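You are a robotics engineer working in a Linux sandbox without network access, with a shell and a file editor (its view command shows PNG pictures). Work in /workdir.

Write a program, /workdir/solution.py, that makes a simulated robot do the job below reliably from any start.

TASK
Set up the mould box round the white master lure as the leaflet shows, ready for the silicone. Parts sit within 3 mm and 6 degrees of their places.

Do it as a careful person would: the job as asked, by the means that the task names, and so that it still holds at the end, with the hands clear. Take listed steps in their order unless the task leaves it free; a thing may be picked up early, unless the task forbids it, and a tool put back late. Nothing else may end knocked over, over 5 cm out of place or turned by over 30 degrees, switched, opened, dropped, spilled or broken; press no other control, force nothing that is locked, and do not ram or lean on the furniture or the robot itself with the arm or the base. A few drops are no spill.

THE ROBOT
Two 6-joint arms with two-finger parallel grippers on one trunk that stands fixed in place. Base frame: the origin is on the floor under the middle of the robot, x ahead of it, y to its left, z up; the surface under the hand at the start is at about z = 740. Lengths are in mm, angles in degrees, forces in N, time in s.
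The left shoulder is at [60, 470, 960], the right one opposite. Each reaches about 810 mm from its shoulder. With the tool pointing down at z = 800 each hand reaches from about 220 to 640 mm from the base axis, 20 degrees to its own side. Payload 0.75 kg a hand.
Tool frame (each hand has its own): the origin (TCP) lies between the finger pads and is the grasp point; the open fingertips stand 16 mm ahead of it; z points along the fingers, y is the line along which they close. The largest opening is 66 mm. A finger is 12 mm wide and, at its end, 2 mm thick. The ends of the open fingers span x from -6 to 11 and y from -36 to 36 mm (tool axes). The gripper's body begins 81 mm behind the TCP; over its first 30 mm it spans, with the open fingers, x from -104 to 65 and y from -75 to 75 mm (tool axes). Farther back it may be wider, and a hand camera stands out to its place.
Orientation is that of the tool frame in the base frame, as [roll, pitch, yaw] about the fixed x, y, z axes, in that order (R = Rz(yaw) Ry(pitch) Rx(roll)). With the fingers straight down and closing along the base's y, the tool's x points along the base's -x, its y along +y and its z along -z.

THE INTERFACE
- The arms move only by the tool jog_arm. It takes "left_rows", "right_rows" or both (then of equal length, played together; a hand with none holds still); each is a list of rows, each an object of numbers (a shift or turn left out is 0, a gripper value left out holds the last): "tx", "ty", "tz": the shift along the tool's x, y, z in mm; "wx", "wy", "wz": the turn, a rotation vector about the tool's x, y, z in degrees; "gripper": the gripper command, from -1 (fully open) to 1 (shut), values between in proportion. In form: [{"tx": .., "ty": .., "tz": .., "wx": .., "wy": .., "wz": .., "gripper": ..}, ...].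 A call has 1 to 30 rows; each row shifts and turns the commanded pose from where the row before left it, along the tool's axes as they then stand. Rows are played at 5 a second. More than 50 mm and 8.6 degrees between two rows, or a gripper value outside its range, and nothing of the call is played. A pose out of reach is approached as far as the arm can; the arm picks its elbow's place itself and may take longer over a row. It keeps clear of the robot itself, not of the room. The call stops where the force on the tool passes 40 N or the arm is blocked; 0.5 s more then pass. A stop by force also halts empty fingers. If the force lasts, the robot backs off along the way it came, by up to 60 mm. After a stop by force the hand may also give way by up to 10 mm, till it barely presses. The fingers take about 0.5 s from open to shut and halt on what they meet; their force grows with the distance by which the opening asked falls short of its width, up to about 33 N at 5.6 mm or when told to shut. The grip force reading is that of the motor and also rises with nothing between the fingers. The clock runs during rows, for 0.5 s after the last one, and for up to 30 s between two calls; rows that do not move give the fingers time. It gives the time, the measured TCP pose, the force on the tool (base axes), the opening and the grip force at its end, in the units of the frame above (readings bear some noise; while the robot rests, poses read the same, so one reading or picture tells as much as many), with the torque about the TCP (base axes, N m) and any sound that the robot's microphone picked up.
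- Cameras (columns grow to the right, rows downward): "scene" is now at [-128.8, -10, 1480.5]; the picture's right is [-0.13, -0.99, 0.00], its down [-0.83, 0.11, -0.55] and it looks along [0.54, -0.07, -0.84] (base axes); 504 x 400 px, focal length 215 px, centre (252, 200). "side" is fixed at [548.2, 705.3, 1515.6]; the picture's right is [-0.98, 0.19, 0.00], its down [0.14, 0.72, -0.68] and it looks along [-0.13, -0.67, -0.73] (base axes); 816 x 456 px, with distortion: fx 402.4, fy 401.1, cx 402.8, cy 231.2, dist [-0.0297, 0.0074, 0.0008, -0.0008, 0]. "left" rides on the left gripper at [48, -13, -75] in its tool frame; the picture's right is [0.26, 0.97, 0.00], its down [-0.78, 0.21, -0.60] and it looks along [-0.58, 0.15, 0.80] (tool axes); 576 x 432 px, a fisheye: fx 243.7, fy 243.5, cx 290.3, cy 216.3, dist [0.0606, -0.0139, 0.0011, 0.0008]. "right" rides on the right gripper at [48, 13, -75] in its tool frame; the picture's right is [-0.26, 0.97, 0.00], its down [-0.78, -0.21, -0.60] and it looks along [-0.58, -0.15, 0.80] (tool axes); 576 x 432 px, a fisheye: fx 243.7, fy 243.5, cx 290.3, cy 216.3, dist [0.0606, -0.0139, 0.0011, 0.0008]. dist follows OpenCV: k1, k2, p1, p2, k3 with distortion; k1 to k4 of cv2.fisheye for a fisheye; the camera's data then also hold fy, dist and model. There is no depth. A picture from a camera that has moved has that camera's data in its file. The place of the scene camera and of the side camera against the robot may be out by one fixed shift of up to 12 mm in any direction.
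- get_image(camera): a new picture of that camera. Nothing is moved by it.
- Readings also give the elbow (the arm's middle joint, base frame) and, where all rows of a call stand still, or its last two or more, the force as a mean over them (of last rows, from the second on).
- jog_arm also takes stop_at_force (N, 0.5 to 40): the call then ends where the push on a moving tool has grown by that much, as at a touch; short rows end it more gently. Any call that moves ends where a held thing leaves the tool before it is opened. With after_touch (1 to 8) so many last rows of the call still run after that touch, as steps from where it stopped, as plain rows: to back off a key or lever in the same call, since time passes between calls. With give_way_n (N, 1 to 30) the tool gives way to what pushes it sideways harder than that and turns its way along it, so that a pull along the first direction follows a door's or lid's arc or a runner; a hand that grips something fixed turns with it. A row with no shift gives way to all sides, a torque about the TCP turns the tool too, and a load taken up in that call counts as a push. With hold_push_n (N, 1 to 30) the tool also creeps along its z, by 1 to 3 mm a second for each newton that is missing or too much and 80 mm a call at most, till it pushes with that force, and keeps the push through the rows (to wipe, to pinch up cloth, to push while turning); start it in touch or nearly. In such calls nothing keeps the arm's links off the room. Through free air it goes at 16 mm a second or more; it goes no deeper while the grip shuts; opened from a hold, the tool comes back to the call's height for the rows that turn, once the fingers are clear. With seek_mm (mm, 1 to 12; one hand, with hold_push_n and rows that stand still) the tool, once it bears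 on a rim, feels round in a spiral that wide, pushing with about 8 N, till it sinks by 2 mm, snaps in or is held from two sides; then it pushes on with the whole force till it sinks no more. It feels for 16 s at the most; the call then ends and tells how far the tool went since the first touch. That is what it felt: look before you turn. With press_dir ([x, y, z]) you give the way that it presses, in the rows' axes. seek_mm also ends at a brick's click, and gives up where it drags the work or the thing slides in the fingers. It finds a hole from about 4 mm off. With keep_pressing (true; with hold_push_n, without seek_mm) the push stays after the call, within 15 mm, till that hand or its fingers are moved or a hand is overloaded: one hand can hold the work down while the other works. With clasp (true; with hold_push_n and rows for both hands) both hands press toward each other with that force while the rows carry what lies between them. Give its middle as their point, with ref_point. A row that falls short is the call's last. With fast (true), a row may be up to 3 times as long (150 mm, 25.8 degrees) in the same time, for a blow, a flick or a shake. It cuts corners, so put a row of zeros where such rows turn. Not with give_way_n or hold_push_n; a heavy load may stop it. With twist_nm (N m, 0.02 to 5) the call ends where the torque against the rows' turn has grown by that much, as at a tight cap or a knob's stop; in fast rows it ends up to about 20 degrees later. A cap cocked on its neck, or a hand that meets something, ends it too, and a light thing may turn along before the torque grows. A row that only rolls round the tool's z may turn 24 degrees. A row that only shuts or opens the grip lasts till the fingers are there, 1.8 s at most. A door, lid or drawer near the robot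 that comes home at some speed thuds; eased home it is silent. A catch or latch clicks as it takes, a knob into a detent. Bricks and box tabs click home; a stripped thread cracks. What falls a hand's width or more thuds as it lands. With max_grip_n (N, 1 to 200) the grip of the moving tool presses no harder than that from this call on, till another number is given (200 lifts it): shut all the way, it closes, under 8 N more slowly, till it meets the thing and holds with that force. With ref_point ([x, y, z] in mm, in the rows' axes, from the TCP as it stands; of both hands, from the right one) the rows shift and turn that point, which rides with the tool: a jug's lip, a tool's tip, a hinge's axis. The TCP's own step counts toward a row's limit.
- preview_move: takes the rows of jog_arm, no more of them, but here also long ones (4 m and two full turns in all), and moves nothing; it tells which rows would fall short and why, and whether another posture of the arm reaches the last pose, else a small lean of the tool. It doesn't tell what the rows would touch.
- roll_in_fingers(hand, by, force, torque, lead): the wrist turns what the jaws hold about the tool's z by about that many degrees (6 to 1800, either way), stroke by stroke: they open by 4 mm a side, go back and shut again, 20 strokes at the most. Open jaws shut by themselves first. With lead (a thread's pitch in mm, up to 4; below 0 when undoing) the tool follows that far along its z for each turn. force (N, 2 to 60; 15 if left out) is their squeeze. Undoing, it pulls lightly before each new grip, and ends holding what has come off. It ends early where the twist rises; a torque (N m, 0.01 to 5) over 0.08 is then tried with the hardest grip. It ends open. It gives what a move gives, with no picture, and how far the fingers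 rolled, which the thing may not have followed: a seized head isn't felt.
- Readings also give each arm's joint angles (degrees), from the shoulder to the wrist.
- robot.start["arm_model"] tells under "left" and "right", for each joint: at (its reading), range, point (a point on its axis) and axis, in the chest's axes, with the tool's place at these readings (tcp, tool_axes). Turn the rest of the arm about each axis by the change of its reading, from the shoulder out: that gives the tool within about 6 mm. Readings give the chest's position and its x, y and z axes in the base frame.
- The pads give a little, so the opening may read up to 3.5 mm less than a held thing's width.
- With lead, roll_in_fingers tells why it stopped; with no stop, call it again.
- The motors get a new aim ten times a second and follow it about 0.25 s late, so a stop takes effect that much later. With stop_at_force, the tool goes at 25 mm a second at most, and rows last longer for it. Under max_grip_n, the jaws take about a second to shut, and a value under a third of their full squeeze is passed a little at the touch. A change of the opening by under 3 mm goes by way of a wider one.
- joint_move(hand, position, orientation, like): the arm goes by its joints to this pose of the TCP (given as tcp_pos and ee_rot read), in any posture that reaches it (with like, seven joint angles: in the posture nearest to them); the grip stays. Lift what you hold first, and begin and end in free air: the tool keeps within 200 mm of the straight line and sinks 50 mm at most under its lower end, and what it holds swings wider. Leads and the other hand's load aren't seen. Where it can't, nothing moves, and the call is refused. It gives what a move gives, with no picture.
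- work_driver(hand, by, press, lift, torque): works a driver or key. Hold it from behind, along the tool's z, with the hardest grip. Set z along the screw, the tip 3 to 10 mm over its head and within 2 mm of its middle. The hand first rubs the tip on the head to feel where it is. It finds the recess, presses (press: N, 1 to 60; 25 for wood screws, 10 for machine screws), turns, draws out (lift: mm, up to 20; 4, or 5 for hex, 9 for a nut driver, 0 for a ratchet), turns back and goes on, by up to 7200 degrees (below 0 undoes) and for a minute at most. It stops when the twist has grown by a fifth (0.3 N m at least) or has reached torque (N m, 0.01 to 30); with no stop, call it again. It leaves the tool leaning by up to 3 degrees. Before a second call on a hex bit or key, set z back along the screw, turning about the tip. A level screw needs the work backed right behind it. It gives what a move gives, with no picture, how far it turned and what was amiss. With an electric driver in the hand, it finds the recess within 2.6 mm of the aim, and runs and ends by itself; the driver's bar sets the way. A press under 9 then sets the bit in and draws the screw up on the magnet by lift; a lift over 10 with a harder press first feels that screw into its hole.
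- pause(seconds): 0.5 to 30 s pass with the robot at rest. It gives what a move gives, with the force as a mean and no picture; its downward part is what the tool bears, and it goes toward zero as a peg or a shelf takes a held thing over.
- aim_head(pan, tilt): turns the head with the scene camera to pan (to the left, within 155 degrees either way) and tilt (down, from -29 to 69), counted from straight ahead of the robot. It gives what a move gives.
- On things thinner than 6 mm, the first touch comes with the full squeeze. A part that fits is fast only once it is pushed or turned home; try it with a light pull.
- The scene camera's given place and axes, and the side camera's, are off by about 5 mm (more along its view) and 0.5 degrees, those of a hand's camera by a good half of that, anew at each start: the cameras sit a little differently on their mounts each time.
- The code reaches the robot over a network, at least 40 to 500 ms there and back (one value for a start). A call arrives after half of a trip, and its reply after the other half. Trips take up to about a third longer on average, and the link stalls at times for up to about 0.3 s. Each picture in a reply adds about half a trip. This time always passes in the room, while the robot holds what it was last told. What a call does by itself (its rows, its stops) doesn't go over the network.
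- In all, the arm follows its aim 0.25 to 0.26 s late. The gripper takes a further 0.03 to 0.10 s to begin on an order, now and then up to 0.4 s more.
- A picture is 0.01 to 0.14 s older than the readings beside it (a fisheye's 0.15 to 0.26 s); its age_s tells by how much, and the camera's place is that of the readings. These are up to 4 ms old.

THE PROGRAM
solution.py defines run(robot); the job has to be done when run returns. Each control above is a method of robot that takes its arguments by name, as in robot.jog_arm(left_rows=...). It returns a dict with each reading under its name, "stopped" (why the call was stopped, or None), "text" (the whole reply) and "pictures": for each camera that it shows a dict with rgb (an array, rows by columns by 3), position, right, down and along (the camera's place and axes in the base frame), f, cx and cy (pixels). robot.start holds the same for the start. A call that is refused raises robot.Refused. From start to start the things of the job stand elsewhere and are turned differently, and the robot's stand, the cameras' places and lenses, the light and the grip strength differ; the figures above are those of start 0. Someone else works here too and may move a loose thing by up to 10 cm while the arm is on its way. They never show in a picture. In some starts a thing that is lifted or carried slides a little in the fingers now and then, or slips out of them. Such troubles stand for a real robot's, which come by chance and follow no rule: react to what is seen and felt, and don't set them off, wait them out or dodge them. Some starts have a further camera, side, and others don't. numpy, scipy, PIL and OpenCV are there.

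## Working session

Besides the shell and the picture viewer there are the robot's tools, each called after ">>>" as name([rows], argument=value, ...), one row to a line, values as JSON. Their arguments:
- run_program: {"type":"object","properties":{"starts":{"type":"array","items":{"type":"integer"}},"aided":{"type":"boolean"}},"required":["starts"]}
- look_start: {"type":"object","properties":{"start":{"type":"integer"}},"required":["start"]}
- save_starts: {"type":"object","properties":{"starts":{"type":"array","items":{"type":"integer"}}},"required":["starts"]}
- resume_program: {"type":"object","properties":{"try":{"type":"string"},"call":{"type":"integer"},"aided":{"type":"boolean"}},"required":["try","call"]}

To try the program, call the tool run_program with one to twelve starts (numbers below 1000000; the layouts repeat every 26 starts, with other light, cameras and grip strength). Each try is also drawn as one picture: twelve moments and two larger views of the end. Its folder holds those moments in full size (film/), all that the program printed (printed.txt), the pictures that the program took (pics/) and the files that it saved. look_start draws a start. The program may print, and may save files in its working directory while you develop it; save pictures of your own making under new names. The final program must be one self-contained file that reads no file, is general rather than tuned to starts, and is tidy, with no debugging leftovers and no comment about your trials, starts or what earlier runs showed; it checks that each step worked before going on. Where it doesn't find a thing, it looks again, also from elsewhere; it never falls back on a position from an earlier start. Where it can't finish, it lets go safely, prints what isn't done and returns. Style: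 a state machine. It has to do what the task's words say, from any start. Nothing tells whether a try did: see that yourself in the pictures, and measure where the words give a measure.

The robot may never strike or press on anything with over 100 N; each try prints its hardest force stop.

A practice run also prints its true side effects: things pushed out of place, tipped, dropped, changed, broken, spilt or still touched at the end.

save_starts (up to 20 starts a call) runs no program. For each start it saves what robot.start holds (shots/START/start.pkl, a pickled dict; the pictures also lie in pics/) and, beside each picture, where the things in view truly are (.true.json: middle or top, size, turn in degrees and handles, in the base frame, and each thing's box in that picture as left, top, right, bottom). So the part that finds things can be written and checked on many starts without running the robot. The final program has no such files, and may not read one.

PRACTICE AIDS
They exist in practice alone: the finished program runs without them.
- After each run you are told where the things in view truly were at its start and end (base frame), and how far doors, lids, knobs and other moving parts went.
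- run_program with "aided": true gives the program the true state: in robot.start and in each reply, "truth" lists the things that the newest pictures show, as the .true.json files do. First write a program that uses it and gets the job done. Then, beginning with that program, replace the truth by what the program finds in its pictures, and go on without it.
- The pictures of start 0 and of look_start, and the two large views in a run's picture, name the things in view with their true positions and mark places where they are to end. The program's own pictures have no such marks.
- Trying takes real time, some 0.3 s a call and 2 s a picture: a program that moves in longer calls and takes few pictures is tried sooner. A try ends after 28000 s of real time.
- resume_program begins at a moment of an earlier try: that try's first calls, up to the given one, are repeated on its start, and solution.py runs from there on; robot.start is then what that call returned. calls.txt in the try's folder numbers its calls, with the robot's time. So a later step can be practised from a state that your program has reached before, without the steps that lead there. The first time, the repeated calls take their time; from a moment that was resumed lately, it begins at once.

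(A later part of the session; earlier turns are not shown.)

>>> run_program(starts=[0,1,5,11,13,17,22,12], aided=true)

```text
start 0: the program ran to its end; ended at 330 s after 162 calls; force stops 0; side effects: mould sprue is still touched; mould sprue does not stay where it was left; picture: runs/013_start0/film.png
truly, at the start (base frame, mm): mould plate middle [434.0, -88.0, 751.0], turned 149.0 degrees; parting bed middle [428.0, 194.0, 757.0], turned -38.0 degrees; master lure middle [657.0, 262.0, 749.0], turned -94.0 degrees; sprue wedge middle [520.0, 436.0, 750.0], turned -47.0 degrees; brass key peg middle [624.0, 387.0, 750.0], turned 13.0 degrees; brass key peg middle [286.0, 145.0, 750.0], turned -148.0 degrees; brass key peg middle [427.0, 386.0, 759.0], turned -154.0 degrees; brass key peg middle [612.0, -20.0, 750.0], turned 73.0 degrees; grooved corner post middle [275.0, -436.0, 771.0], turned -167.0 degrees; grooved corner post middle [651.0, -303.0, 750.0], turned -153.0 degrees; grooved corner post middle [329.0, -302.0, 780.0], turned -87.0 degrees; grooved corner post middle [659.0, -342.0, 771.0], turned 110.0 degrees; long mould wall middle [579.0, -389.0, 777.0], turned -83.0 degrees; long mould wall middle [515.0, -397.0, 777.0], turned -83.0 degrees; short mould wall middle [443.0, -351.0, 777.0], turned -83.0 degrees; short mould wall middle [457.0, -460.0, 777.0], turned -83.0 degrees
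truly, at the end (base frame, mm): mould plate middle [434.0, -88.0, 751.0], turned 149.0 degrees; parting bed middle [435.0, -88.0, 768.0], turned 149.0 degrees; master lure middle [443.0, -93.0, 777.0], turned 150.0 degrees; sprue wedge middle [361.0, -45.0, 786.0], turned 150.0 degrees; brass key peg middle [624.0, 387.0, 750.0], turned 13.0 degrees; brass key peg middle [286.0, 145.0, 750.0], turned -148.0 degrees; brass key peg middle [427.0, 386.0, 759.0], turned -154.0 degrees; brass key peg middle [612.0, -20.0, 750.0], turned 73.0 degrees; grooved corner post middle [275.0, -436.0, 771.0], turned -167.0 degrees; grooved corner post middle [651.0, -303.0, 750.0], turned -153.0 degrees; grooved corner post middle [329.0, -302.0, 780.0], turned -87.0 degrees; grooved corner post middle [659.0, -342.0, 771.0], turned 110.0 degrees; long mould wall middle [579.0, -389.0, 777.0], turned -83.0 degrees; long mould wall middle [515.0, -397.0, 777.0], turned -83.0 degrees; short mould wall middle [443.0, -351.0, 777.0], turned -83.0 degrees; short mould wall middle [457.0, -460.0, 777.0], turned -83.0 degrees
placed 2 clock 330.4 real 456 cpu 61 pics 50 MB 367

start 1: the program ran to its end; ended at 330 s after 139 calls; force stops 0; side effects: mould master is still touched; mould master does not stay where it was left; picture: runs/013_start1/film.png
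truly, at the start (base frame, mm): mould plate middle [462.0, -120.0, 751.0], turned 92.0 degrees; parting bed middle [401.0, 276.0, 757.0], turned -100.0 degrees; master lure middle [718.0, 251.0, 749.0], turned 121.0 degrees; sprue wedge middle [449.0, 51.0, 750.0], turned -168.0 degrees; brass key peg middle [628.0, 366.0, 750.0], turned 6.0 degrees; brass key peg middle [530.0, 133.0, 759.0], turned 0.0 degrees; brass key peg middle [368.0, 354.0, 759.0], turned -96.0 degrees; brass key peg middle [457.0, 298.0, 759.0], turned -75.0 degrees; grooved corner post middle [459.0, -323.0, 780.0], turned -26.0 degrees; grooved corner post middle [386.0, -252.0, 753.0], turned 180.0 degrees; grooved corner post middle [633.0, -216.0, 771.0], turned -31.0 degrees; grooved corner post middle [498.0, -565.0, 750.0], turned 178.0 degrees; long mould wall middle [618.0, -413.0, 777.0], turned -90.0 degrees; long mould wall middle [553.0, -413.0, 777.0], turned -90.0 degrees; short mould wall middle [488.0, -358.0, 777.0], turned -90.0 degrees; short mould wall middle [488.0, -468.0, 777.0], turned -90.0 degrees
truly, at the end (base frame, mm): mould plate middle [462.0, -120.0, 751.0], turned 92.0 degrees; parting bed middle [462.0, -121.0, 768.0], turned -88.0 degrees; master lure middle [330.0, -95.0, 791.0], turned 75.0 degrees; sprue wedge middle [449.0, 51.0, 750.0], turned -168.0 degrees; brass key peg middle [628.0, 366.0, 750.0], turned 6.0 degrees; brass key peg middle [530.0, 133.0, 759.0], turned 0.0 degrees; brass key peg middle [368.0, 354.0, 759.0], turned -96.0 degrees; brass key peg middle [457.0, 298.0, 759.0], turned -75.0 degrees; grooved corner post middle [459.0, -323.0, 780.0], turned -26.0 degrees; grooved corner post middle [386.0, -252.0, 753.0], turned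 180.0 degrees; grooved corner post middle [633.0, -216.0, 771.0], turned -31.0 degrees; grooved corner post middle [498.0, -565.0, 750.0], turned 178.0 degrees; long mould wall middle [618.0, -413.0, 777.0], turned -90.0 degrees; long mould wall middle [553.0, -413.0, 777.0], turned -90.0 degrees; short mould wall middle [488.0, -358.0, 777.0], turned -90.0 degrees; short mould wall middle [488.0, -468.0, 777.0], turned -90.0 degrees
The lure is not where it was.
GRASP: the hand was stopped
GRASP: the hand was stopped
placed 1 clock 330.3 real 426 cpu 60 pics 45 MB 374

start 5: the program ran to its end; ended at 333 s after 185 calls; force stops 0; side effects: none; picture: runs/013_start5/film.png
truly, at the start (base frame, mm): mould plate middle [346.0, -80.0, 751.0], turned -95.0 degrees; parting bed middle [366.0, 312.0, 757.0], turned 82.0 degrees; master lure middle [513.0, 129.0, 753.0], turned 113.0 degrees; sprue wedge middle [459.0, -92.0, 750.0], turned 119.0 degrees; brass key peg middle [574.0, 309.0, 759.0], turned 148.0 degrees; brass key peg middle [574.0, 358.0, 759.0], turned -169.0 degrees; brass key peg middle [610.0, 95.0, 750.0], turned 105.0 degrees; brass key peg middle [610.0, 143.0, 750.0], turned 157.0 degrees; grooved corner post middle [428.0, -520.0, 771.0], turned -174.0 degrees; grooved corner post middle [515.0, -124.0, 771.0], turned 73.0 degrees; grooved corner post middle [625.0, -196.0, 771.0], turned -68.0 degrees; grooved corner post middle [496.0, -449.0, 780.0], turned -53.0 degrees; long mould wall middle [597.0, -361.0, 777.0], turned -90.0 degrees; long mould wall middle [532.0, -360.0, 777.0], turned -90.0 degrees; short mould wall middle [467.0, -305.0, 777.0], turned -90.0 degrees; short mould wall middle [467.0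, -415.0, 777.0], turned -90.0 degrees
truly, at the end (base frame, mm): mould plate middle [346.0, -80.0, 751.0], turned -95.0 degrees; parting bed middle [346.0, -80.0, 768.0], turned -95.0 degrees; master lure middle [349.0, -70.0, 777.0], turned -95.0 degrees; sprue wedge middle [339.0, -163.0, 780.0], turned -95.0 degrees; brass key peg middle [574.0, 309.0, 759.0], turned 148.0 degrees; brass key peg middle [574.0, 358.0, 759.0], turned -169.0 degrees; brass key peg middle [610.0, 95.0, 750.0], turned 105.0 degrees; brass key peg middle [610.0, 143.0, 750.0], turned 157.0 degrees; grooved corner post middle [428.0, -520.0, 771.0], turned -174.0 degrees; grooved corner post middle [515.0, -124.0, 771.0], turned 73.0 degrees; grooved corner post middle [625.0, -196.0, 771.0], turned -68.0 degrees; grooved corner post middle [496.0, -449.0, 780.0], turned -53.0 degrees; long mould wall middle [597.0, -361.0, 777.0], turned -90.0 degrees; long mould wall middle [532.0, -360.0, 777.0], turned -90.0 degrees; short mould wall middle [467.0, -305.0, 777.0], turned -90.0 degrees; short mould wall middle [467.0, -415.0, 777.0], turned -90.0 degrees
CHECK: the bed does not sit in its place
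placed 3 clock 333.3 real 460 cpu 55 pics 53 MB 367

start 11: the program ran to its end; ended at 336 s after 177 calls; force stops 0; side effects: none; picture: runs/013_start11/film.png
truly, at the start (base frame, mm): mould plate middle [514.0, -61.0, 751.0], turned -95.0 degrees; parting bed middle [665.0, 291.0, 753.0], turned 55.0 degrees; master lure middle [468.0, 307.0, 758.0], turned -91.0 degrees; sprue wedge middle [357.0, 102.0, 750.0], turned 138.0 degrees; brass key peg middle [558.0, 404.0, 744.0], turned -1.0 degrees; brass key peg middle [377.0, 43.0, 750.0], turned 135.0 degrees; brass key peg middle [307.0, 99.0, 750.0], turned 31.0 degrees; brass key peg middle [583.0, 155.0, 759.0], turned -88.0 degrees; grooved corner post middle [359.0, -124.0, 771.0], turned 10.0 degrees; grooved corner post middle [353.0, -171.0, 771.0], turned 153.0 degrees; grooved corner post middle [654.0, -444.0, 750.0], turned -11.0 degrees; grooved corner post middle [546.0, -456.0, 780.0], turned -170.0 degrees; long mould wall middle [568.0, -392.0, 777.0], turned -82.0 degrees; long mould wall middle [503.0, -401.0, 777.0], turned -82.0 degrees; short mould wall middle [431.0, -356.0, 777.0], turned -82.0 degrees; short mould wall middle [447.0, -465.0, 777.0], turned -82.0 degrees
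truly, at the end (base frame, mm): mould plate middle [514.0, -61.0, 751.0], turned -95.0 degrees; parting bed middle [514.0, -60.0, 768.0], turned 85.0 degrees; master lure middle [468.0, 307.0, 758.0], turned -91.0 degrees; sprue wedge middle [357.0, 102.0, 750.0], turned 138.0 degrees; brass key peg middle [558.0, 404.0, 744.0], turned -1.0 degrees; brass key peg middle [371.0, 45.0, 750.0], turned 141.0 degrees; brass key peg middle [307.0, 99.0, 750.0], turned 31.0 degrees; grooved corner post middle [356.0, -124.0, 771.0], turned 3.0 degrees; grooved corner post middle [353.0, -171.0, 771.0], turned 153.0 degrees; grooved corner post middle [654.0, -444.0, 750.0], turned -11.0 degrees; grooved corner post middle [546.0, -456.0, 780.0], turned -170.0 degrees; long mould wall middle [568.0, -392.0, 777.0], turned -82.0 degrees; long mould wall middle [503.0, -401.0, 777.0], turned -82.0 degrees; short mould wall middle [431.0, -356.0, 777.0], turned -82.0 degrees; short mould wall middle [447.0, -465.0, 777.0], turned -82.0 degrees; wall board middle [454.0, -409.0, 751.0], turned -82.0 degrees
placed 1 clock 336.2 real 489 cpu 69 pics 53 MB 366

start 13: the program ran to its end; ended at 332 s after 180 calls; force stops 0; side effects: mould bed is still touched; mould bed does not stay where it was left; picture: runs/013_start13/film.png
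truly, at the start (base frame, mm): mould plate middle [470.0, -71.0, 751.0], turned -81.0 degrees; parting bed middle [315.0, -90.0, 748.0], turned 101.0 degrees; master lure middle [729.0, 350.0, 749.0], turned 50.0 degrees; sprue wedge middle [500.0, 163.0, 759.0], turned -88.0 degrees; brass key peg middle [450.0, 285.0, 759.0], turned 167.0 degrees; brass key peg middle [626.0, -35.0, 750.0], turned 30.0 degrees; brass key peg middle [346.0, 157.0, 759.0], turned -115.0 degrees; brass key peg middle [607.0, -124.0, 750.0], turned 101.0 degrees; grooved corner post middle [269.0, -419.0, 771.0], turned -74.0 degrees; grooved corner post middle [628.0, -183.0, 750.0], turned -40.0 degrees; grooved corner post middle [440.0, -515.0, 771.0], turned -117.0 degrees; grooved corner post middle [340.0, -456.0, 780.0], turned -134.0 degrees; long mould wall middle [577.0, -352.0, 777.0], turned -89.0 degrees; long mould wall middle [512.0, -354.0, 777.0], turned -89.0 degrees; short mould wall middle [446.0, -300.0, 777.0], turned -89.0 degrees; short mould wall middle [448.0, -410.0, 777.0], turned -89.0 degrees
truly, at the end (base frame, mm): mould plate middle [470.0, -71.0, 751.0], turned -81.0 degrees; parting bed middle [470.0, -69.0, 777.0], turned 99.0 degrees; master lure middle [729.0, 350.0, 749.0], turned 50.0 degrees; sprue wedge middle [500.0, 163.0, 759.0], turned -88.0 degrees; brass key peg middle [450.0, 285.0, 759.0], turned 167.0 degrees; brass key peg middle [626.0, -35.0, 750.0], turned 30.0 degrees; brass key peg middle [346.0, 157.0, 759.0], turned -115.0 degrees; brass key peg middle [607.0, -124.0, 750.0], turned 101.0 degrees; grooved corner post middle [269.0, -419.0, 771.0], turned -74.0 degrees; grooved corner post middle [628.0, -183.0, 750.0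], turned -40.0 degrees; grooved corner post middle [440.0, -515.0, 771.0], turned -117.0 degrees; grooved corner post middle [340.0, -456.0, 780.0], turned -134.0 degrees; long mould wall middle [577.0, -352.0, 777.0], turned -89.0 degrees; long mould wall middle [512.0, -354.0, 777.0], turned -89.0 degrees; short mould wall middle [446.0, -300.0, 777.0], turned -89.0 degrees; short mould wall middle [448.0, -410.0, 777.0], turned -89.0 degrees
CHECK: the bed does not sit in its place
CHECK: the bed does not sit in its place
CHECK: the bed does not sit in its place
CHECK: the bed does not sit in its place
placed 0 clock 331.8 real 460 cpu 52 pics 53 MB 367

start 17: the program ran to its end; ended at 333 s after 152 calls; force stops 0; side effects: none; picture: runs/013_start17/film.png
truly, at the start (base frame, mm): mould plate middle [439.0, -3.0, 751.0], turned 154.0 degrees; parting bed middle [368.0, 267.0, 757.0], turned -90.0 degrees; master lure middle [714.0, 309.0, 749.0], turned -80.0 degrees; sprue wedge middle [571.0, 134.0, 750.0], turned -167.0 degrees; brass key peg middle [314.0, 204.0, 759.0], turned 132.0 degrees; brass key peg middle [431.0, 205.0, 759.0], turned -107.0 degrees; brass key peg middle [449.0, 379.0, 759.0], turned 68.0 degrees; brass key peg middle [560.0, 413.0, 750.0], turned -130.0 degrees; grooved corner post middle [470.0, -355.0, 780.0], turned -127.0 degrees; grooved corner post middle [613.0, -342.0, 771.0], turned 84.0 degrees; grooved corner post middle [574.0, -204.0, 753.0], turned 0.0 degrees; grooved corner post middle [329.0, -280.0, 780.0], turned 163.0 degrees; long mould wall middle [568.0, -363.0, 777.0], turned -90.0 degrees; long mould wall middle [503.0, -363.0, 777.0], turned -90.0 degrees; short mould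 wall middle [438.0, -308.0, 777.0], turned -90.0 degrees; short mould wall middle [438.0, -418.0, 777.0], turned -90.0 degrees
truly, at the end (base frame, mm): mould plate middle [439.0, -3.0, 751.0], turned 154.0 degrees; parting bed middle [439.0, -3.0, 768.0], turned 154.0 degrees; master lure middle [505.0, 436.0, 749.0], turned 5.0 degrees; sprue wedge middle [571.0, 134.0, 750.0], turned -167.0 degrees; brass key peg middle [314.0, 204.0, 759.0], turned 132.0 degrees; brass key peg middle [431.0, 205.0, 759.0], turned -107.0 degrees; brass key peg middle [449.0, 379.0, 759.0], turned 68.0 degrees; brass key peg middle [560.0, 413.0, 750.0], turned -130.0 degrees; grooved corner post middle [470.0, -355.0, 780.0], turned -127.0 degrees; grooved corner post middle [613.0, -342.0, 771.0], turned 84.0 degrees; grooved corner post middle [574.0, -204.0, 753.0], turned 0.0 degrees; grooved corner post middle [329.0, -280.0, 780.0], turned 163.0 degrees; long mould wall middle [568.0, -363.0, 777.0], turned -90.0 degrees; long mould wall middle [503.0, -363.0, 777.0], turned -90.0 degrees; short mould wall middle [438.0, -308.0, 777.0], turned -90.0 degrees; short mould wall middle [438.0, -418.0, 777.0], turned -90.0 degrees
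GRASP: the hand was stopped
GRASP: the hand was stopped
placed 1 clock 333.2 real 433 cpu 55 pics 44 MB 372

start 22: the program ran to its end; ended at 332 s after 160 calls; force stops 0; side effects: none; picture: runs/013_start22/film.png
truly, at the start (base frame, mm): mould plate middle [538.0, -122.0, 751.0], turned -82.0 degrees; parting bed middle [407.0, 273.0, 756.0], turned 90.0 degrees; master lure middle [677.0, 335.0, 749.0], turned 179.0 degrees; sprue wedge middle [575.0, 339.0, 754.0], turned 66.0 degrees; brass key peg middle [744.0, 224.0, 750.0], turned -150.0 degrees; brass key peg middle [413.0, 7.0, 750.0], turned 67.0 degrees; brass key peg middle [532.0, 255.0, 759.0], turned -179.0 degrees; brass key peg middle [532.0, 103.0, 759.0], turned 96.0 degrees; grooved corner post middle [751.0, -320.0, 750.0], turned 84.0 degrees; grooved corner post middle [652.0, -114.0, 771.0], turned -82.0 degrees; grooved corner post middle [515.0, -518.0, 780.0], turned 54.0 degrees; grooved corner post middle [435.0, -320.0, 780.0], turned 24.0 degrees; long mould wall middle [675.0, -406.0, 777.0], turned -87.0 degrees; long mould wall middle [611.0, -410.0, 777.0], turned -87.0 degrees; short mould wall middle [543.0, -358.0, 777.0], turned -87.0 degrees; short mould wall middle [549.0, -468.0, 777.0], turned -87.0 degrees
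truly, at the end (base frame, mm): mould plate middle [539.0, -122.0, 751.0], turned -81.0 degrees; parting bed middle [539.0, -122.0, 768.0], turned -81.0 degrees; master lure middle [698.0, 354.0, 749.0], turned -174.0 degrees; sprue wedge middle [575.0, 340.0, 754.0], turned 66.0 degrees; brass key peg middle [744.0, 224.0, 750.0], turned -150.0 degrees; brass key peg middle [411.0, 22.0, 744.0], turned 79.0 degrees; brass key peg middle [533.0, 255.0, 759.0], turned -179.0 degrees; brass key peg middle [534.0, 104.0, 759.0], turned 96.0 degrees; grooved corner post middle [751.0, -320.0, 750.0], turned 84.0 degrees; grooved corner post middle [652.0, -114.0, 771.0], turned -82.0 degrees; grooved corner post middle [515.0, -518.0, 780.0], turned 54.0 degrees; grooved corner post middle [435.0, -320.0, 780.0], turned 24.0 degrees; long mould wall middle [675.0, -406.0, 777.0], turned -87.0 degrees; long mould wall middle [611.0, -410.0, 777.0], turned -87.0 degrees; short mould wall middle [543.0, -358.0, 777.0], turned -87.0 degrees; short mould wall middle [549.0, -468.0, 777.0], turned -87.0 degrees
GRASP: the hand was stopped
GRASP: the hand was stopped
placed 1 clock 332.1 real 453 cpu 60 pics 47 MB 375

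start 12: the program ran to its end; ended at 337 s after 178 calls; force stops 0; side effects: none; picture: runs/013_start12/film.png
truly, at the start (base frame, mm): mould plate middle [474.0, 8.0, 751.0], turned -27.0 degrees; parting bed middle [400.0, 370.0, 757.0], turned -173.0 degrees; master lure middle [738.0, 354.0, 749.0], turned -59.0 degrees; sprue wedge middle [374.0, 158.0, 759.0], turned 139.0 degrees; brass key peg middle [314.0, 163.0, 759.0], turned 125.0 degrees; brass key peg middle [576.0, 386.0, 759.0], turned -112.0 degrees; brass key peg middle [318.0, 289.0, 759.0], turned 14.0 degrees; brass key peg middle [562.0, 154.0, 759.0], turned 21.0 degrees; grooved corner post middle [269.0, -104.0, 771.0], turned 118.0 degrees; grooved corner post middle [384.0, -450.0, 780.0], turned 153.0 degrees; grooved corner post middle [342.0, -147.0, 771.0], turned -123.0 degrees; grooved corner post middle [621.0, -253.0, 771.0], turned 40.0 degrees; long mould wall middle [568.0, -384.0, 777.0], turned -99.0 degrees; long mould wall middle [504.0, -374.0, 777.0], turned -99.0 degrees; short mould wall middle [448.0, -309.0, 777.0], turned -99.0 degrees; short mould wall middle [431.0, -418.0, 777.0], turned -99.0 degrees
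truly, at the end (base frame, mm): mould plate middle [474.0, 8.0, 751.0], turned -27.0 degrees; parting bed middle [474.0, 8.0, 768.0], turned -27.0 degrees; master lure middle [468.0, 15.0, 777.0], turned -29.0 degrees; sprue wedge middle [549.0, -30.0, 780.0], turned -27.0 degrees; brass key peg middle [314.0, 163.0, 759.0], turned 126.0 degrees; brass key peg middle [576.0, 386.0, 759.0], turned -112.0 degrees; brass key peg middle [318.0, 289.0, 759.0], turned 15.0 degrees; brass key peg middle [562.0, 154.0, 759.0], turned 21.0 degrees; grooved corner post middle [269.0, -104.0, 771.0], turned 118.0 degrees; grooved corner post middle [384.0, -450.0, 780.0], turned 153.0 degrees; grooved corner post middle [342.0, -147.0, 771.0], turned -123.0 degrees; grooved corner post middle [621.0, -253.0, 771.0], turned 40.0 degrees; long mould wall middle [568.0, -384.0, 777.0], turned -99.0 degrees; long mould wall middle [504.0, -374.0, 777.0], turned -99.0 degrees; short mould wall middle [448.0, -309.0, 777.0], turned -99.0 degrees; short mould wall middle [431.0, -418.0, 777.0], turned -99.0 degrees
SEAT: the hand was stopped
placed 3 clock 336.9 real 480 cpu 54 pics 52 MB 368
```

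```bash
cd /workdir; ls; wc -l parts/*; ls runs | tail -20
```

```text
__pycache__
build.sh
exp
parts
pics
runs
shots
solution.py
src
start0
tmp
   164 parts/10_math.py
   154 parts/20_shapes.py
    99 parts/25_parts.py
   171 parts/30_vision.py
   182 parts/40_scene.py
   151 parts/50_arm.py
    73 parts/55_calibration.py
   233 parts/57_finder.py
   230 parts/60_planner.py
   451 parts/70_job.py
    90 parts/90_dev.py
  1998 total
009_start5
010_start0
010_start5
010_start8
011_start0
011_start5
011_start8
012_start0
012_start1
012_start2
012_start5
012_start8
013_start0
013_start1
013_start11
013_start12
013_start13
013_start17
013_start22
013_start5
```

```bash
cd /workdir; cat parts/70_job.py
```

```text
# ---------------------------------------------------------------- the job

State = enum.Enum('State', 'SURVEY CHOOSE SEARCH APPROACH GRASP CARRY SEAT SET_DOWN CHECK INSPECT RECOVER FINISH DONE')
FIRST_LOOKS = ((300, 470, 960, 0, -5), (500, 460, 940, 0, 5), (540, 300, 950, 0, 15), (470, 150, 940, 10, 10),
               (330, 170, 950, 10, -5), (390, 320, 940, 0, -5))
COUNTS = collections.Counter(place.kind for places in places_in_order() for place in places)
MOST_CHOICES, MOST_SETBACKS, MOST_TAPS = 120, 24, 14
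# The bed's way into its recess: x, y and z of its leading corner from the seat, then its roll and pitch.
TUCK = ((-3.5, -3.5, 5, 4, 2), (-3.5, -3.5, -3, 4, 2), (2.5, -3.5, -3, 4, 2), (2, -3.5, -4, 4, 0),
        (1, 2.5, -4, 4, 0), (0, 2, -4, 0, 0), (0, 0, -5, 0, 0))


def misfit(kind, T, seat):
    """The shift, and the turn about its middle, that bring a part to the nearest form of its seat."""
    if kind.name == 'peg':
        return np.r_[seat[:3, 3] - T[:3, 3], rotvec(turn_onto(T[:3, 2], seat[:3, 2]))]
    turn = min((rotvec((seat @ S)[:3, :3] @ T[:3, :3].T) for S in kind.symmetries), key=norm)
    return np.r_[seat[:3, 3] - T[:3, 3], turn]


def foot_moves(kind, T, off):
    """How far a step moves the underside of a part sideways, and how far down, at the most."""
    foot = kind.cloud @ T[:3, :3].T
    moves = off[:3] + np.cross(np.radians(off[3:]), foot[foot[:, 2] < foot[:, 2].min() + 5])
    return norm(moves[:, :2], axis=1).max(), -moves[:, 2].min()


def coverage(scene, views, points, but=()):
    """How well each point has been seen: 1 for each clear view from near by."""
    things = scene.things(but)
    return sum((view.sees(points, things) * np.minimum(300 / norm(points - view.eye, axis=1), 1) ** 4 for view in views), np.zeros(len(points)))


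class Job:
    def __init__(self, robot):
        self.robot, self.scene = robot, Scene()
        self.arms = [Arm(robot, hand) for hand in HANDS]
        self.arm, self.part, self.place, self.seat_pose, self.stops = self.arms[0], None, None, None, []
        self.calibration, self.drift = None, np.eye(4)
        self.choices, self.setbacks, self.unsure = 0, 0, False
        self.wanted, self.sought, self.lost = None, set(), {}

    def run(self):
        state = State.SURVEY
        while state is not State.DONE:
            try:
                state = getattr(self, state.name.lower())()
            except (Setback, self.robot.Refused) as trouble:
                print(f'{state.name}: {trouble}')
                self.setbacks, self.unsure = self.setbacks + 1, True
                state = State.RECOVER if self.setbacks < MOST_SETBACKS + 4 else State.FINISH

    # ---- moving and looking

    def travel(self, arm, tool):
        for other in self.arms:
            if other is not arm:
                self.park(other)
        self.arm = arm
        if not arm.follow(route(self.scene, arm, arm.joints_for(tool))):
            raise Setback('the arm was stopped on its way')

    def park(self, arm):
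        if np.abs(arm.joints - arm.home).max() > 5:
            self.arm = arm
            if not arm.follow(route(self.scene, arm, arm.home), rest=0):
                raise Setback('the arm was stopped on its way home')

    def slide(self, tool, **options):
        if not self.arm.slide(tool, **options):
            raise Setback('the hand was stopped')

    def look_at(self, points, distances, arms=None, but=()):
        found = viewpoint(self.scene, arms or self.arms, points, distances, but)
        if not found:
            raise Setback('there is no place to look from')
        self.travel(*found)
        self.arm.grip(FULLY_OPEN)
        return self.arm.look()

    def look_over(self, points, views, count, distances=(200, 280), but=()):
        """Adds views of those points that have been seen least."""
        for _ in range(count):
            seen = coverage(self.scene, views, points, but)
            views.append(self.look_at(points[seen <= max(.5, np.percentile(seen, 25))], distances, but=but))

    def table_points(self):
        """Points a little above whatever is on the table."""
        points = apply(self.scene.pose_of('room'), list(itertools.product(range(15, 500, 35), range(80, 1170, 35), [22])))
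        points[:, 2] += (Obstacles([self.scene.fixtures['plate']]).floor(points) > 0) * 32
        return points[Obstacles(self.scene.things()).distance(points) > 8]

    def sight_all(self, views):
        def share(pair):
            view, name = pair
            T = self.calibration.pose_of(name)
            seen = Edges(view.arm.place_view(view), LANDMARKS[name], T, most=2000).count / len(LANDMARKS[name].creases)
            return seen / norm(view.eye - T[:3, 3]) * (2 if name == 'plate' else 1) * (seen > .2)

        pairs = sorted(filter(share, itertools.product(views, LANDMARKS)), key=share, reverse=True)
        for _ in range(2):
            walls = [(KINDS[kind].shape, self.calibration.pose_of('walls board') @ T) for kind, T in RACK]
            pairs = [(view, name) for view, name in pairs if not self.calibration.sight(view, name, LANDMARKS[name], walls)]
        self.scene.fixtures.update({name: (shape, self.calibration.pose_of(name)) for name, shape in LANDMARKS.items()})
        self.scene.parts = [Part(kind, self.scene.pose_of('walls board') @ T, 'walls board') for kind, T in RACK]

    def around(self, but):
        """The things near the plate, where the working arm sees them."""
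        return [(shape, self.drift @ T) for shape, T in self.scene.things(['room', 'robot', *but])]

    def anchor(self, view):
        """Finds the plate in a view; the drift then leads from the scene to where this arm sees it."""
        plate, arm = self.scene.pose_of('plate'), view.arm
        blockers = self.around(['plate', arm.part]) + ([(arm.part.kind.shape, view.tool @ arm.hold)] if arm.part else [])
        for scale, tries in ((1, 1), (3, 3)):
            T = self.drift @ plate
            match = locate(PLATE, T, [view], upright_spread(T, scale * np.array([2.5, 2.5, 1.5, .5, .5, .7])), blockers, tries)
            if match.score > .55 and match.count > 50:
                moved = gap(plate, match.pose) * FLAT
                if norm(moved * (1, 1, 0, 0, 0, 2)) > (6 if arm.part else 2.5):
                    self.scene.move('plate', plate @ step(moved))
                self.drift = match.pose @ inv(self.scene.pose_of('plate'))
                return True
        return False

    def on_plate(self, view):
        """The view, placed by where it shows the plate."""
        self.anchor(view)
        view = copy.copy(view)
        view.pose = inv(self.drift) @ view.pose
        return view

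    def holding(self):
        return self.arm.part and self.arm.opening > max(self.stops[0].width - 8, 1.5)

    def fit_hold(self, view, hold, sigmas, tries=2):
        T, part = view.tool @ hold, self.arm.part
        return locate(part.kind.shape, T, [view], spread_about(T, view.tool @ shift(TIP), sigmas), self.around([part]), tries)

    def check_hold(self, view):
        """Measures how the part lies in the fingers; it counts as having slid only where the picture plainly says so."""
        if not self.holding():
            raise Setback('the part is no longer in the fingers')
        firm = self.fit_hold(view, self.arm.hold, (.4, .3, .4, .4, .5, .6))
        slid = self.fit_hold(view, self.arm.hold, (4, .5, 5, 2, 10, 4), 4)
        match = slid if slid.score - firm.score > max(.15, 7 / (firm.count + 1)) else firm
        if match.score > .3:
            self.arm.hold = inv(view.tool) @ match.pose

    def forget(self, part):
        self.lost[part.kind] = part.pose[:3, 3]
        self.sought.discard(part.kind)
        self.scene.parts.remove(part)

    def judge(self, part, views):
        """The match for a part that should be in its place, and whether it is there."""
        spread = upright_spread(part.pose, (1.5, 1.5, 1, 1.5, 1.5, 1.5))
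        match = locate(part.kind.shape, part.pose, views, spread, self.scene.things([part]), tries=2)
        off = misfit(part.kind, match.pose, part.pose)
        aside, raised_by = foot_moves(part.kind, part.pose, off)
        sunk = part.kind.name != 'bed' or (aside < 2 and raised_by < 1.4)
        return match, match.score > .35 and norm(off[:3]) < 3 and norm(off[3:]) < 6 and sunk

    def take_back(self, part, match):
        """Counts a part as loose again."""
        if part.place:
            part.place.part, part.place = None, None
        part.on = None
        if match.score > .5:
            part.pose = match.pose
        else:
            self.forget(part)

    # ---- seating

    def observe_seat(self):
        view = self.arm.look()
        self.check_hold(view)
        self.anchor(view)
        return self.drift @ self.scene.base_of(self.place) @ self.seat_pose

    def offset(self, T):
        """The step that would bring the held part to the pose."""
        return misfit(self.part.kind, self.arm.tool @ self.arm.hold, T)

    def tool_for(self, T, height):
        """The tool pose that holds the part so high over the pose."""
        return nudge(self.arm.tool @ self.arm.hold, self.offset(shift(0, 0, height) @ T)) @ inv(self.arm.hold)

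    def hover(self, T, height):
        for _ in range(3):
            if not self.arm.poise(self.tool_for(T, height)):
                raise Setback('the hand was stopped')
            off = self.offset(shift(0, 0, height) @ T)
            if foot_moves(self.part.kind, T, off)[0] < .9 and abs(off[2]) < 2:
                break

    def sink(self, T, start):
        """Lowers the part lightly toward the pose, rim by rim; returns the height at which it is held up."""
        kind = self.part.kind
        levels = sorted([rim - 4 for rim in kind.rims] + [36, 18] * ('wall' in kind.name) + [-2], reverse=True)
        for level in (level for level in levels if level < start):
            clear = self.place.outward(self.scene.pose_of('plate')) * 1.2 * ('wall' in kind.name and 0 < level < 20)
            self.slide(self.tool_for(shift(clear) @ T, level), free=False)
            height = -self.offset(T)[2]
            if height > level + 2.3 or level < -1:
                break
        return height

    def tap_in(self, seat):
        """Lowers the part until it enters, taking new aim each time that it meets a rim."""
        kind = self.part.kind
        height = kind.rims[0]
        for tap in range(MOST_TAPS):
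            target = shift(rz(137 * tap) @ X * .12 * tap * (tap > 2)) @ seat
            self.hover(target, height + 3)
            height = self.sink(target, height)
            if height < kind.rims[-1] / 2:
                return
            seat = self.observe_seat()
            height = kind.rims[0] if tap % 4 == 3 else min([rim for rim in kind.rims if rim > height - 3] or kind.rims[:1])
        raise Setback(f'the {kind.name} would not go into its place')

    def tuck_in(self, seat):
        """Leads the bed in by one corner: along to the end of the recess, over to its side, and flat."""
        corner = shift(100, 29, -BED_TOP)
        for x, y, z, roll, pitch in TUCK:
            self.slide(seat @ corner @ pose(rx(-roll) @ ry(pitch), (x, y, z)) @ inv(corner) @ inv(self.arm.hold), free=z > 0)

    def let_go(self):
        arm = self.arm
        arm.grip(self.stops[1].opening)
        arm.part = None
        self.slide(shift(0, 0, RISE) @ arm.tool)

    # ---- the states

    def survey(self):
        views = []
        for arm in self.arms:
            arm.settle(arm.home)
        for arm in self.arms:
            own, side = [], HANDS[arm.hand]
            for x, y, z, yaw, lean in FIRST_LOOKS:
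                arm.follow([inverse(arm.hand, pose(rz(side * yaw) @ ry(-lean) @ DOWN, (x, -side * y, z)))])
                own.append(arm.look())
            arm.follow([arm.home], rest=0)
            calibrate_mount(arm, own)
            arm.tint = table_tint([arm.place_view(view) for view in own])
            views += own
        self.calibration = Calibration(self.arms, rough_landmarks(views))
        self.sight_all(views)
        find_surroundings(self.scene, [view.arm.place_view(view) for view in views])
        for arm in self.arms:
            for _ in range(2):
                views.append(self.look_at(apply(self.scene.pose_of('plate'), PLATE.creases[::8, :3]), (200, 280), [arm], ['plate']))
                self.sight_all(views[-1:])
        points = self.table_points()
        for _ in range(6):
            unseen = points[coverage(self.scene, views, points) < .8]
            if len(unseen) < 6:
                break
            views.append(self.look_at(unseen, (220, 280)))
            self.sight_all(views[-1:])
        views = [view.arm.place_view(view) for view in views]
        for kind in COUNTS:
            if 'wall' not in kind.name:
                self.scene.parts += [Part(kind.name, match.pose) for match in find_parts(self.scene, kind, views, COUNTS[kind])]
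        return State.CHOOSE

    def choose(self):
        self.choices += 1
        if self.choices > MOST_CHOICES or self.setbacks > MOST_SETBACKS:
            return State.FINISH
        if self.unsure:
            return State.INSPECT
        places = self.scene.next_places()
        if not places:
            return State.FINISH
        for self.wanted in COUNTS:
            if self.wanted not in self.sought and len(self.scene.parts_of(self.wanted)) < COUNTS[self.wanted]:
                return State.SEARCH
        self.wanted = places[0].kind
        parts = [part for part in self.scene.parts_of(self.wanted) if not part.place]
        if not parts:
            return State.SEARCH
        found = plan(self.scene, self.arms, parts, places) or plan_clearing(self.scene, self.arms, parts[0])
        if not found:
            self.forget(parts[0])
            raise Setback(f'no way was found to move the {self.wanted.name}')
        self.part, self.place, self.stops = found
        self.drift = np.eye(4)
        return State.APPROACH

    def search(self):
        kind, views, points = self.wanted, [], self.table_points()
        self.sought.add(kind)
        near = norm(points - self.lost.get(kind, np.inf), axis=1) < 140
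        for region, looks, least in [(points[near], 3, .55)] * int(near.any()) + [(points, 4, .55), (points, 4, .5), (points, 4, .42)]:
            self.look_over(region, views, looks)
            missing = COUNTS[kind] - len(self.scene.parts_of(kind))
            found = [match for match in find_parts(self.scene, kind, views, missing, (False, True)) if match.score > least]
            self.scene.parts += [Part(kind.name, match.pose) for match in found]
            if len(found) == missing:
                return State.CHOOSE
        print(f'A {kind.name} was not found.')
        self.setbacks += 5
        return State.CHOOSE

    def approach(self):
        part, stop = self.part, self.stops[0]
        hover, planned = shift(0, 0, RISE) @ stop.tool, part.pose
        roomy = Obstacles(self.scene.things()).from_fingers([hover], FULLY_OPEN) > 10
        if not roomy:
            stop.arm.grip(stop.opening)
        self.travel(stop.arm, hover)
        stop.arm.grip(FULLY_OPEN if roomy else stop.opening)
        view = stop.arm.look()
        match = refit(self.scene, part, [view], 1.2 if part.on == 'walls board' and follow_board(self.scene, part.on, view) else 3.5)
        if match.score < .4:
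            self.forget(part)
            print(f'The {part.kind.name} is not where it was.')
            return State.CHOOSE
        moved = misfit(part.kind, planned, match.pose)
        part.pose = nudge(planned, moved)
        self.stops[0] = stop._replace(pose=part.pose @ inv(planned) @ stop.pose)
        return State.GRASP if norm(moved[:3]) < 7 and norm(moved[3:]) < 12 else State.CHOOSE

    def grasp(self):
        arm, part, stop = self.arm, self.part, self.stops[0]
        arm.grip(stop.opening)
        for height in (30, 16, 5, 0):
            self.slide(shift(0, 0, height) @ stop.tool, free=height > 5)
        view = arm.look()
        match = locate(part.kind.shape, part.pose, [view], upright_spread(part.pose, (1.5, 1.5, .5, .5, .5, 1)), self.scene.things([part]))
        seen = (match.pose if match.score > .4 else part.pose) @ inv(part.pose) @ stop.tool
        arm.grip(0)
        if not max(stop.width - 6, 1.5) < arm.opening < min(stop.width + 5 + norm(stop.askew) / 2, FULLY_OPEN - 1):
            raise Setback(f'the {part.kind.name} was not gripped')
        off = at_tip(gap(arm.tool @ shift(TIP), seen @ shift(TIP)) * (1, 0, 1, 0, 1, 0))
        holds = [off @ at_tip(-stop.askew * share) @ inv(stop.grip) for share in np.linspace(0, 1, 1 + int(norm(stop.askew) / 4))]
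        arm.part, arm.hold, part.on = part, holds[0], None
        self.slide(shift(0, 0, RISE) @ arm.tool)
        view = arm.look()
        arm.hold = max(holds, key=lambda hold: merit(self.fit_hold(view, hold, (1, 1, 1, 1.5, 1.5, 1.5))))
        self.check_hold(view)
        return State.CARRY

    def carry(self):
        arm, part = self.arm, self.part
        around, held = Obstacles(self.scene.things([part])), (inv(arm.hold), self.stops[0].width)
        seating = bool(self.place) and len(self.stops) == 2
        goals = self.scene.seats(self.place) if seating else [stop.pose for stop in self.stops[1:2]]
        stop = goals and Station(part.kind, goals, [arm], around, LEAVING, held).cheapest()
        if not stop:
            seating, stop = False, Station(part.kind, free_spots(self.scene, part), [arm], around, LEAVING, held).cheapest()
        stop = stop or self.stops[0]
        self.stops[1:] = [stop]
        self.travel(arm, shift(0, 0, part.kind.rise if seating else RISE) @ stop.tool)
        return State.SEAT if seating else State.SET_DOWN

    def seat(self):
        part = self.part
        self.seat_pose = inv(self.scene.base_of(self.place)) @ self.stops[1].pose
        self.slide(self.tool_for(self.observe_seat(), part.kind.rims[0] + 9))
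        (self.tuck_in if part.kind.name == 'bed' else self.tap_in)(self.observe_seat())
        part.pose, part.on = self.scene.base_of(self.place) @ self.seat_pose, 'plate'
        self.let_go()
        return State.CHECK

    def set_down(self):
        arm, spot = self.arm, self.stops[1].pose
        self.check_hold(arm.look())
        for height in (16, 5, -2):
            self.slide(self.tool_for(spot, height), free=height > 5)
        self.part.pose, self.place = shift(-self.offset(spot)[:2], 0) @ spot, None
        self.let_go()
        return State.CHECK

    def check(self):
        part, place, view = self.part, self.place, self.arm.look()
        if not place:
            match = refit(self.scene, part, [view], 3)
            if match.score < .4:
                self.forget(part)
                raise Setback(f'the {part.kind.name} did not stay where it was set down')
            part.pose = match.pose
            return State.CHOOSE
        match, seated = self.judge(part, [self.on_plate(view)])
        if not seated:
            self.take_back(part, match)
            raise Setback(f'the {part.kind.name} does not sit in its place')
        if part.kind.name == 'bed':
            part.pose = part.pose @ step(gap(part.pose, match.pose) * FLAT / 2)
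        part.place, place.part = place, part
        self.unsure = self.unsure or not self.scene.next_places()
        return State.CHOOSE

    def inspect(self):
        placed, views = [part for part in self.scene.parts if part.place], []
        self.look_over(apply(self.scene.pose_of('plate'), PLATE.creases[::8, :3]), views, 2, (190, 250), ['plate', *placed])
        self.drift = np.eye(4)
        if not any(self.anchor(view) for view in views):
            self.look_over(self.table_points(), views, 4)
            find_plate(self.scene, views)
            raise Setback('the plate is not where it was')
        views = [self.on_plate(view) for view in views]
        for part in placed:
            if not self.judge(part, views)[1]:
                close = self.on_plate(self.look_at(apply(part.pose, part.kind.cloud), (130, 170), but=[part]))
                match, seated = self.judge(part, [close])
                if not seated:
                    print(f'A {part.kind.name} has left its place.')
                    self.take_back(part, match)
        self.unsure = False
        return State.CHOOSE

    def recover(self):
        arm = self.arm
        if 'room' not in self.scene.fixtures:
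            return State.SURVEY
        if arm.part and not self.holding():
            arm.part.pose = arm.tool @ arm.hold
            self.forget(arm.part)
            arm.part = None
        if not arm.part:
            arm.grip(min(FULLY_OPEN, arm.opening + 8))
        arm.slide(arm.tool_at(raised(arm, arm.joints, CRUISE)))
        arm.settle(arm.joints)
        self.place, self.stops = None, self.stops[:1]
        return State.CARRY if arm.part else State.CHOOSE

    def finish(self):
        arm = self.arm
        if arm.part:
            points = apply(arm.tool @ arm.hold, arm.part.kind.cloud)
            drop = (points[:, 2] - np.maximum(Obstacles(self.scene.things([arm.part])).floor(points), TABLE)).min()
            arm.slide(shift(0, 0, -drop) @ arm.tool, free=False)
            arm.grip(min(FULLY_OPEN, arm.opening + 10))
            arm.part = None
        for arm in self.arms:
            arm.slide(arm.tool_at(raised(arm, arm.joints, CRUISE + 40)))
            arm.follow([arm.home])
        for place in self.scene.places:
            if not place.part:
                print(f'Not done: a {place.kind.name} is not in its place.')
        return State.DONE


def run(robot):
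    Job(robot).run()
```

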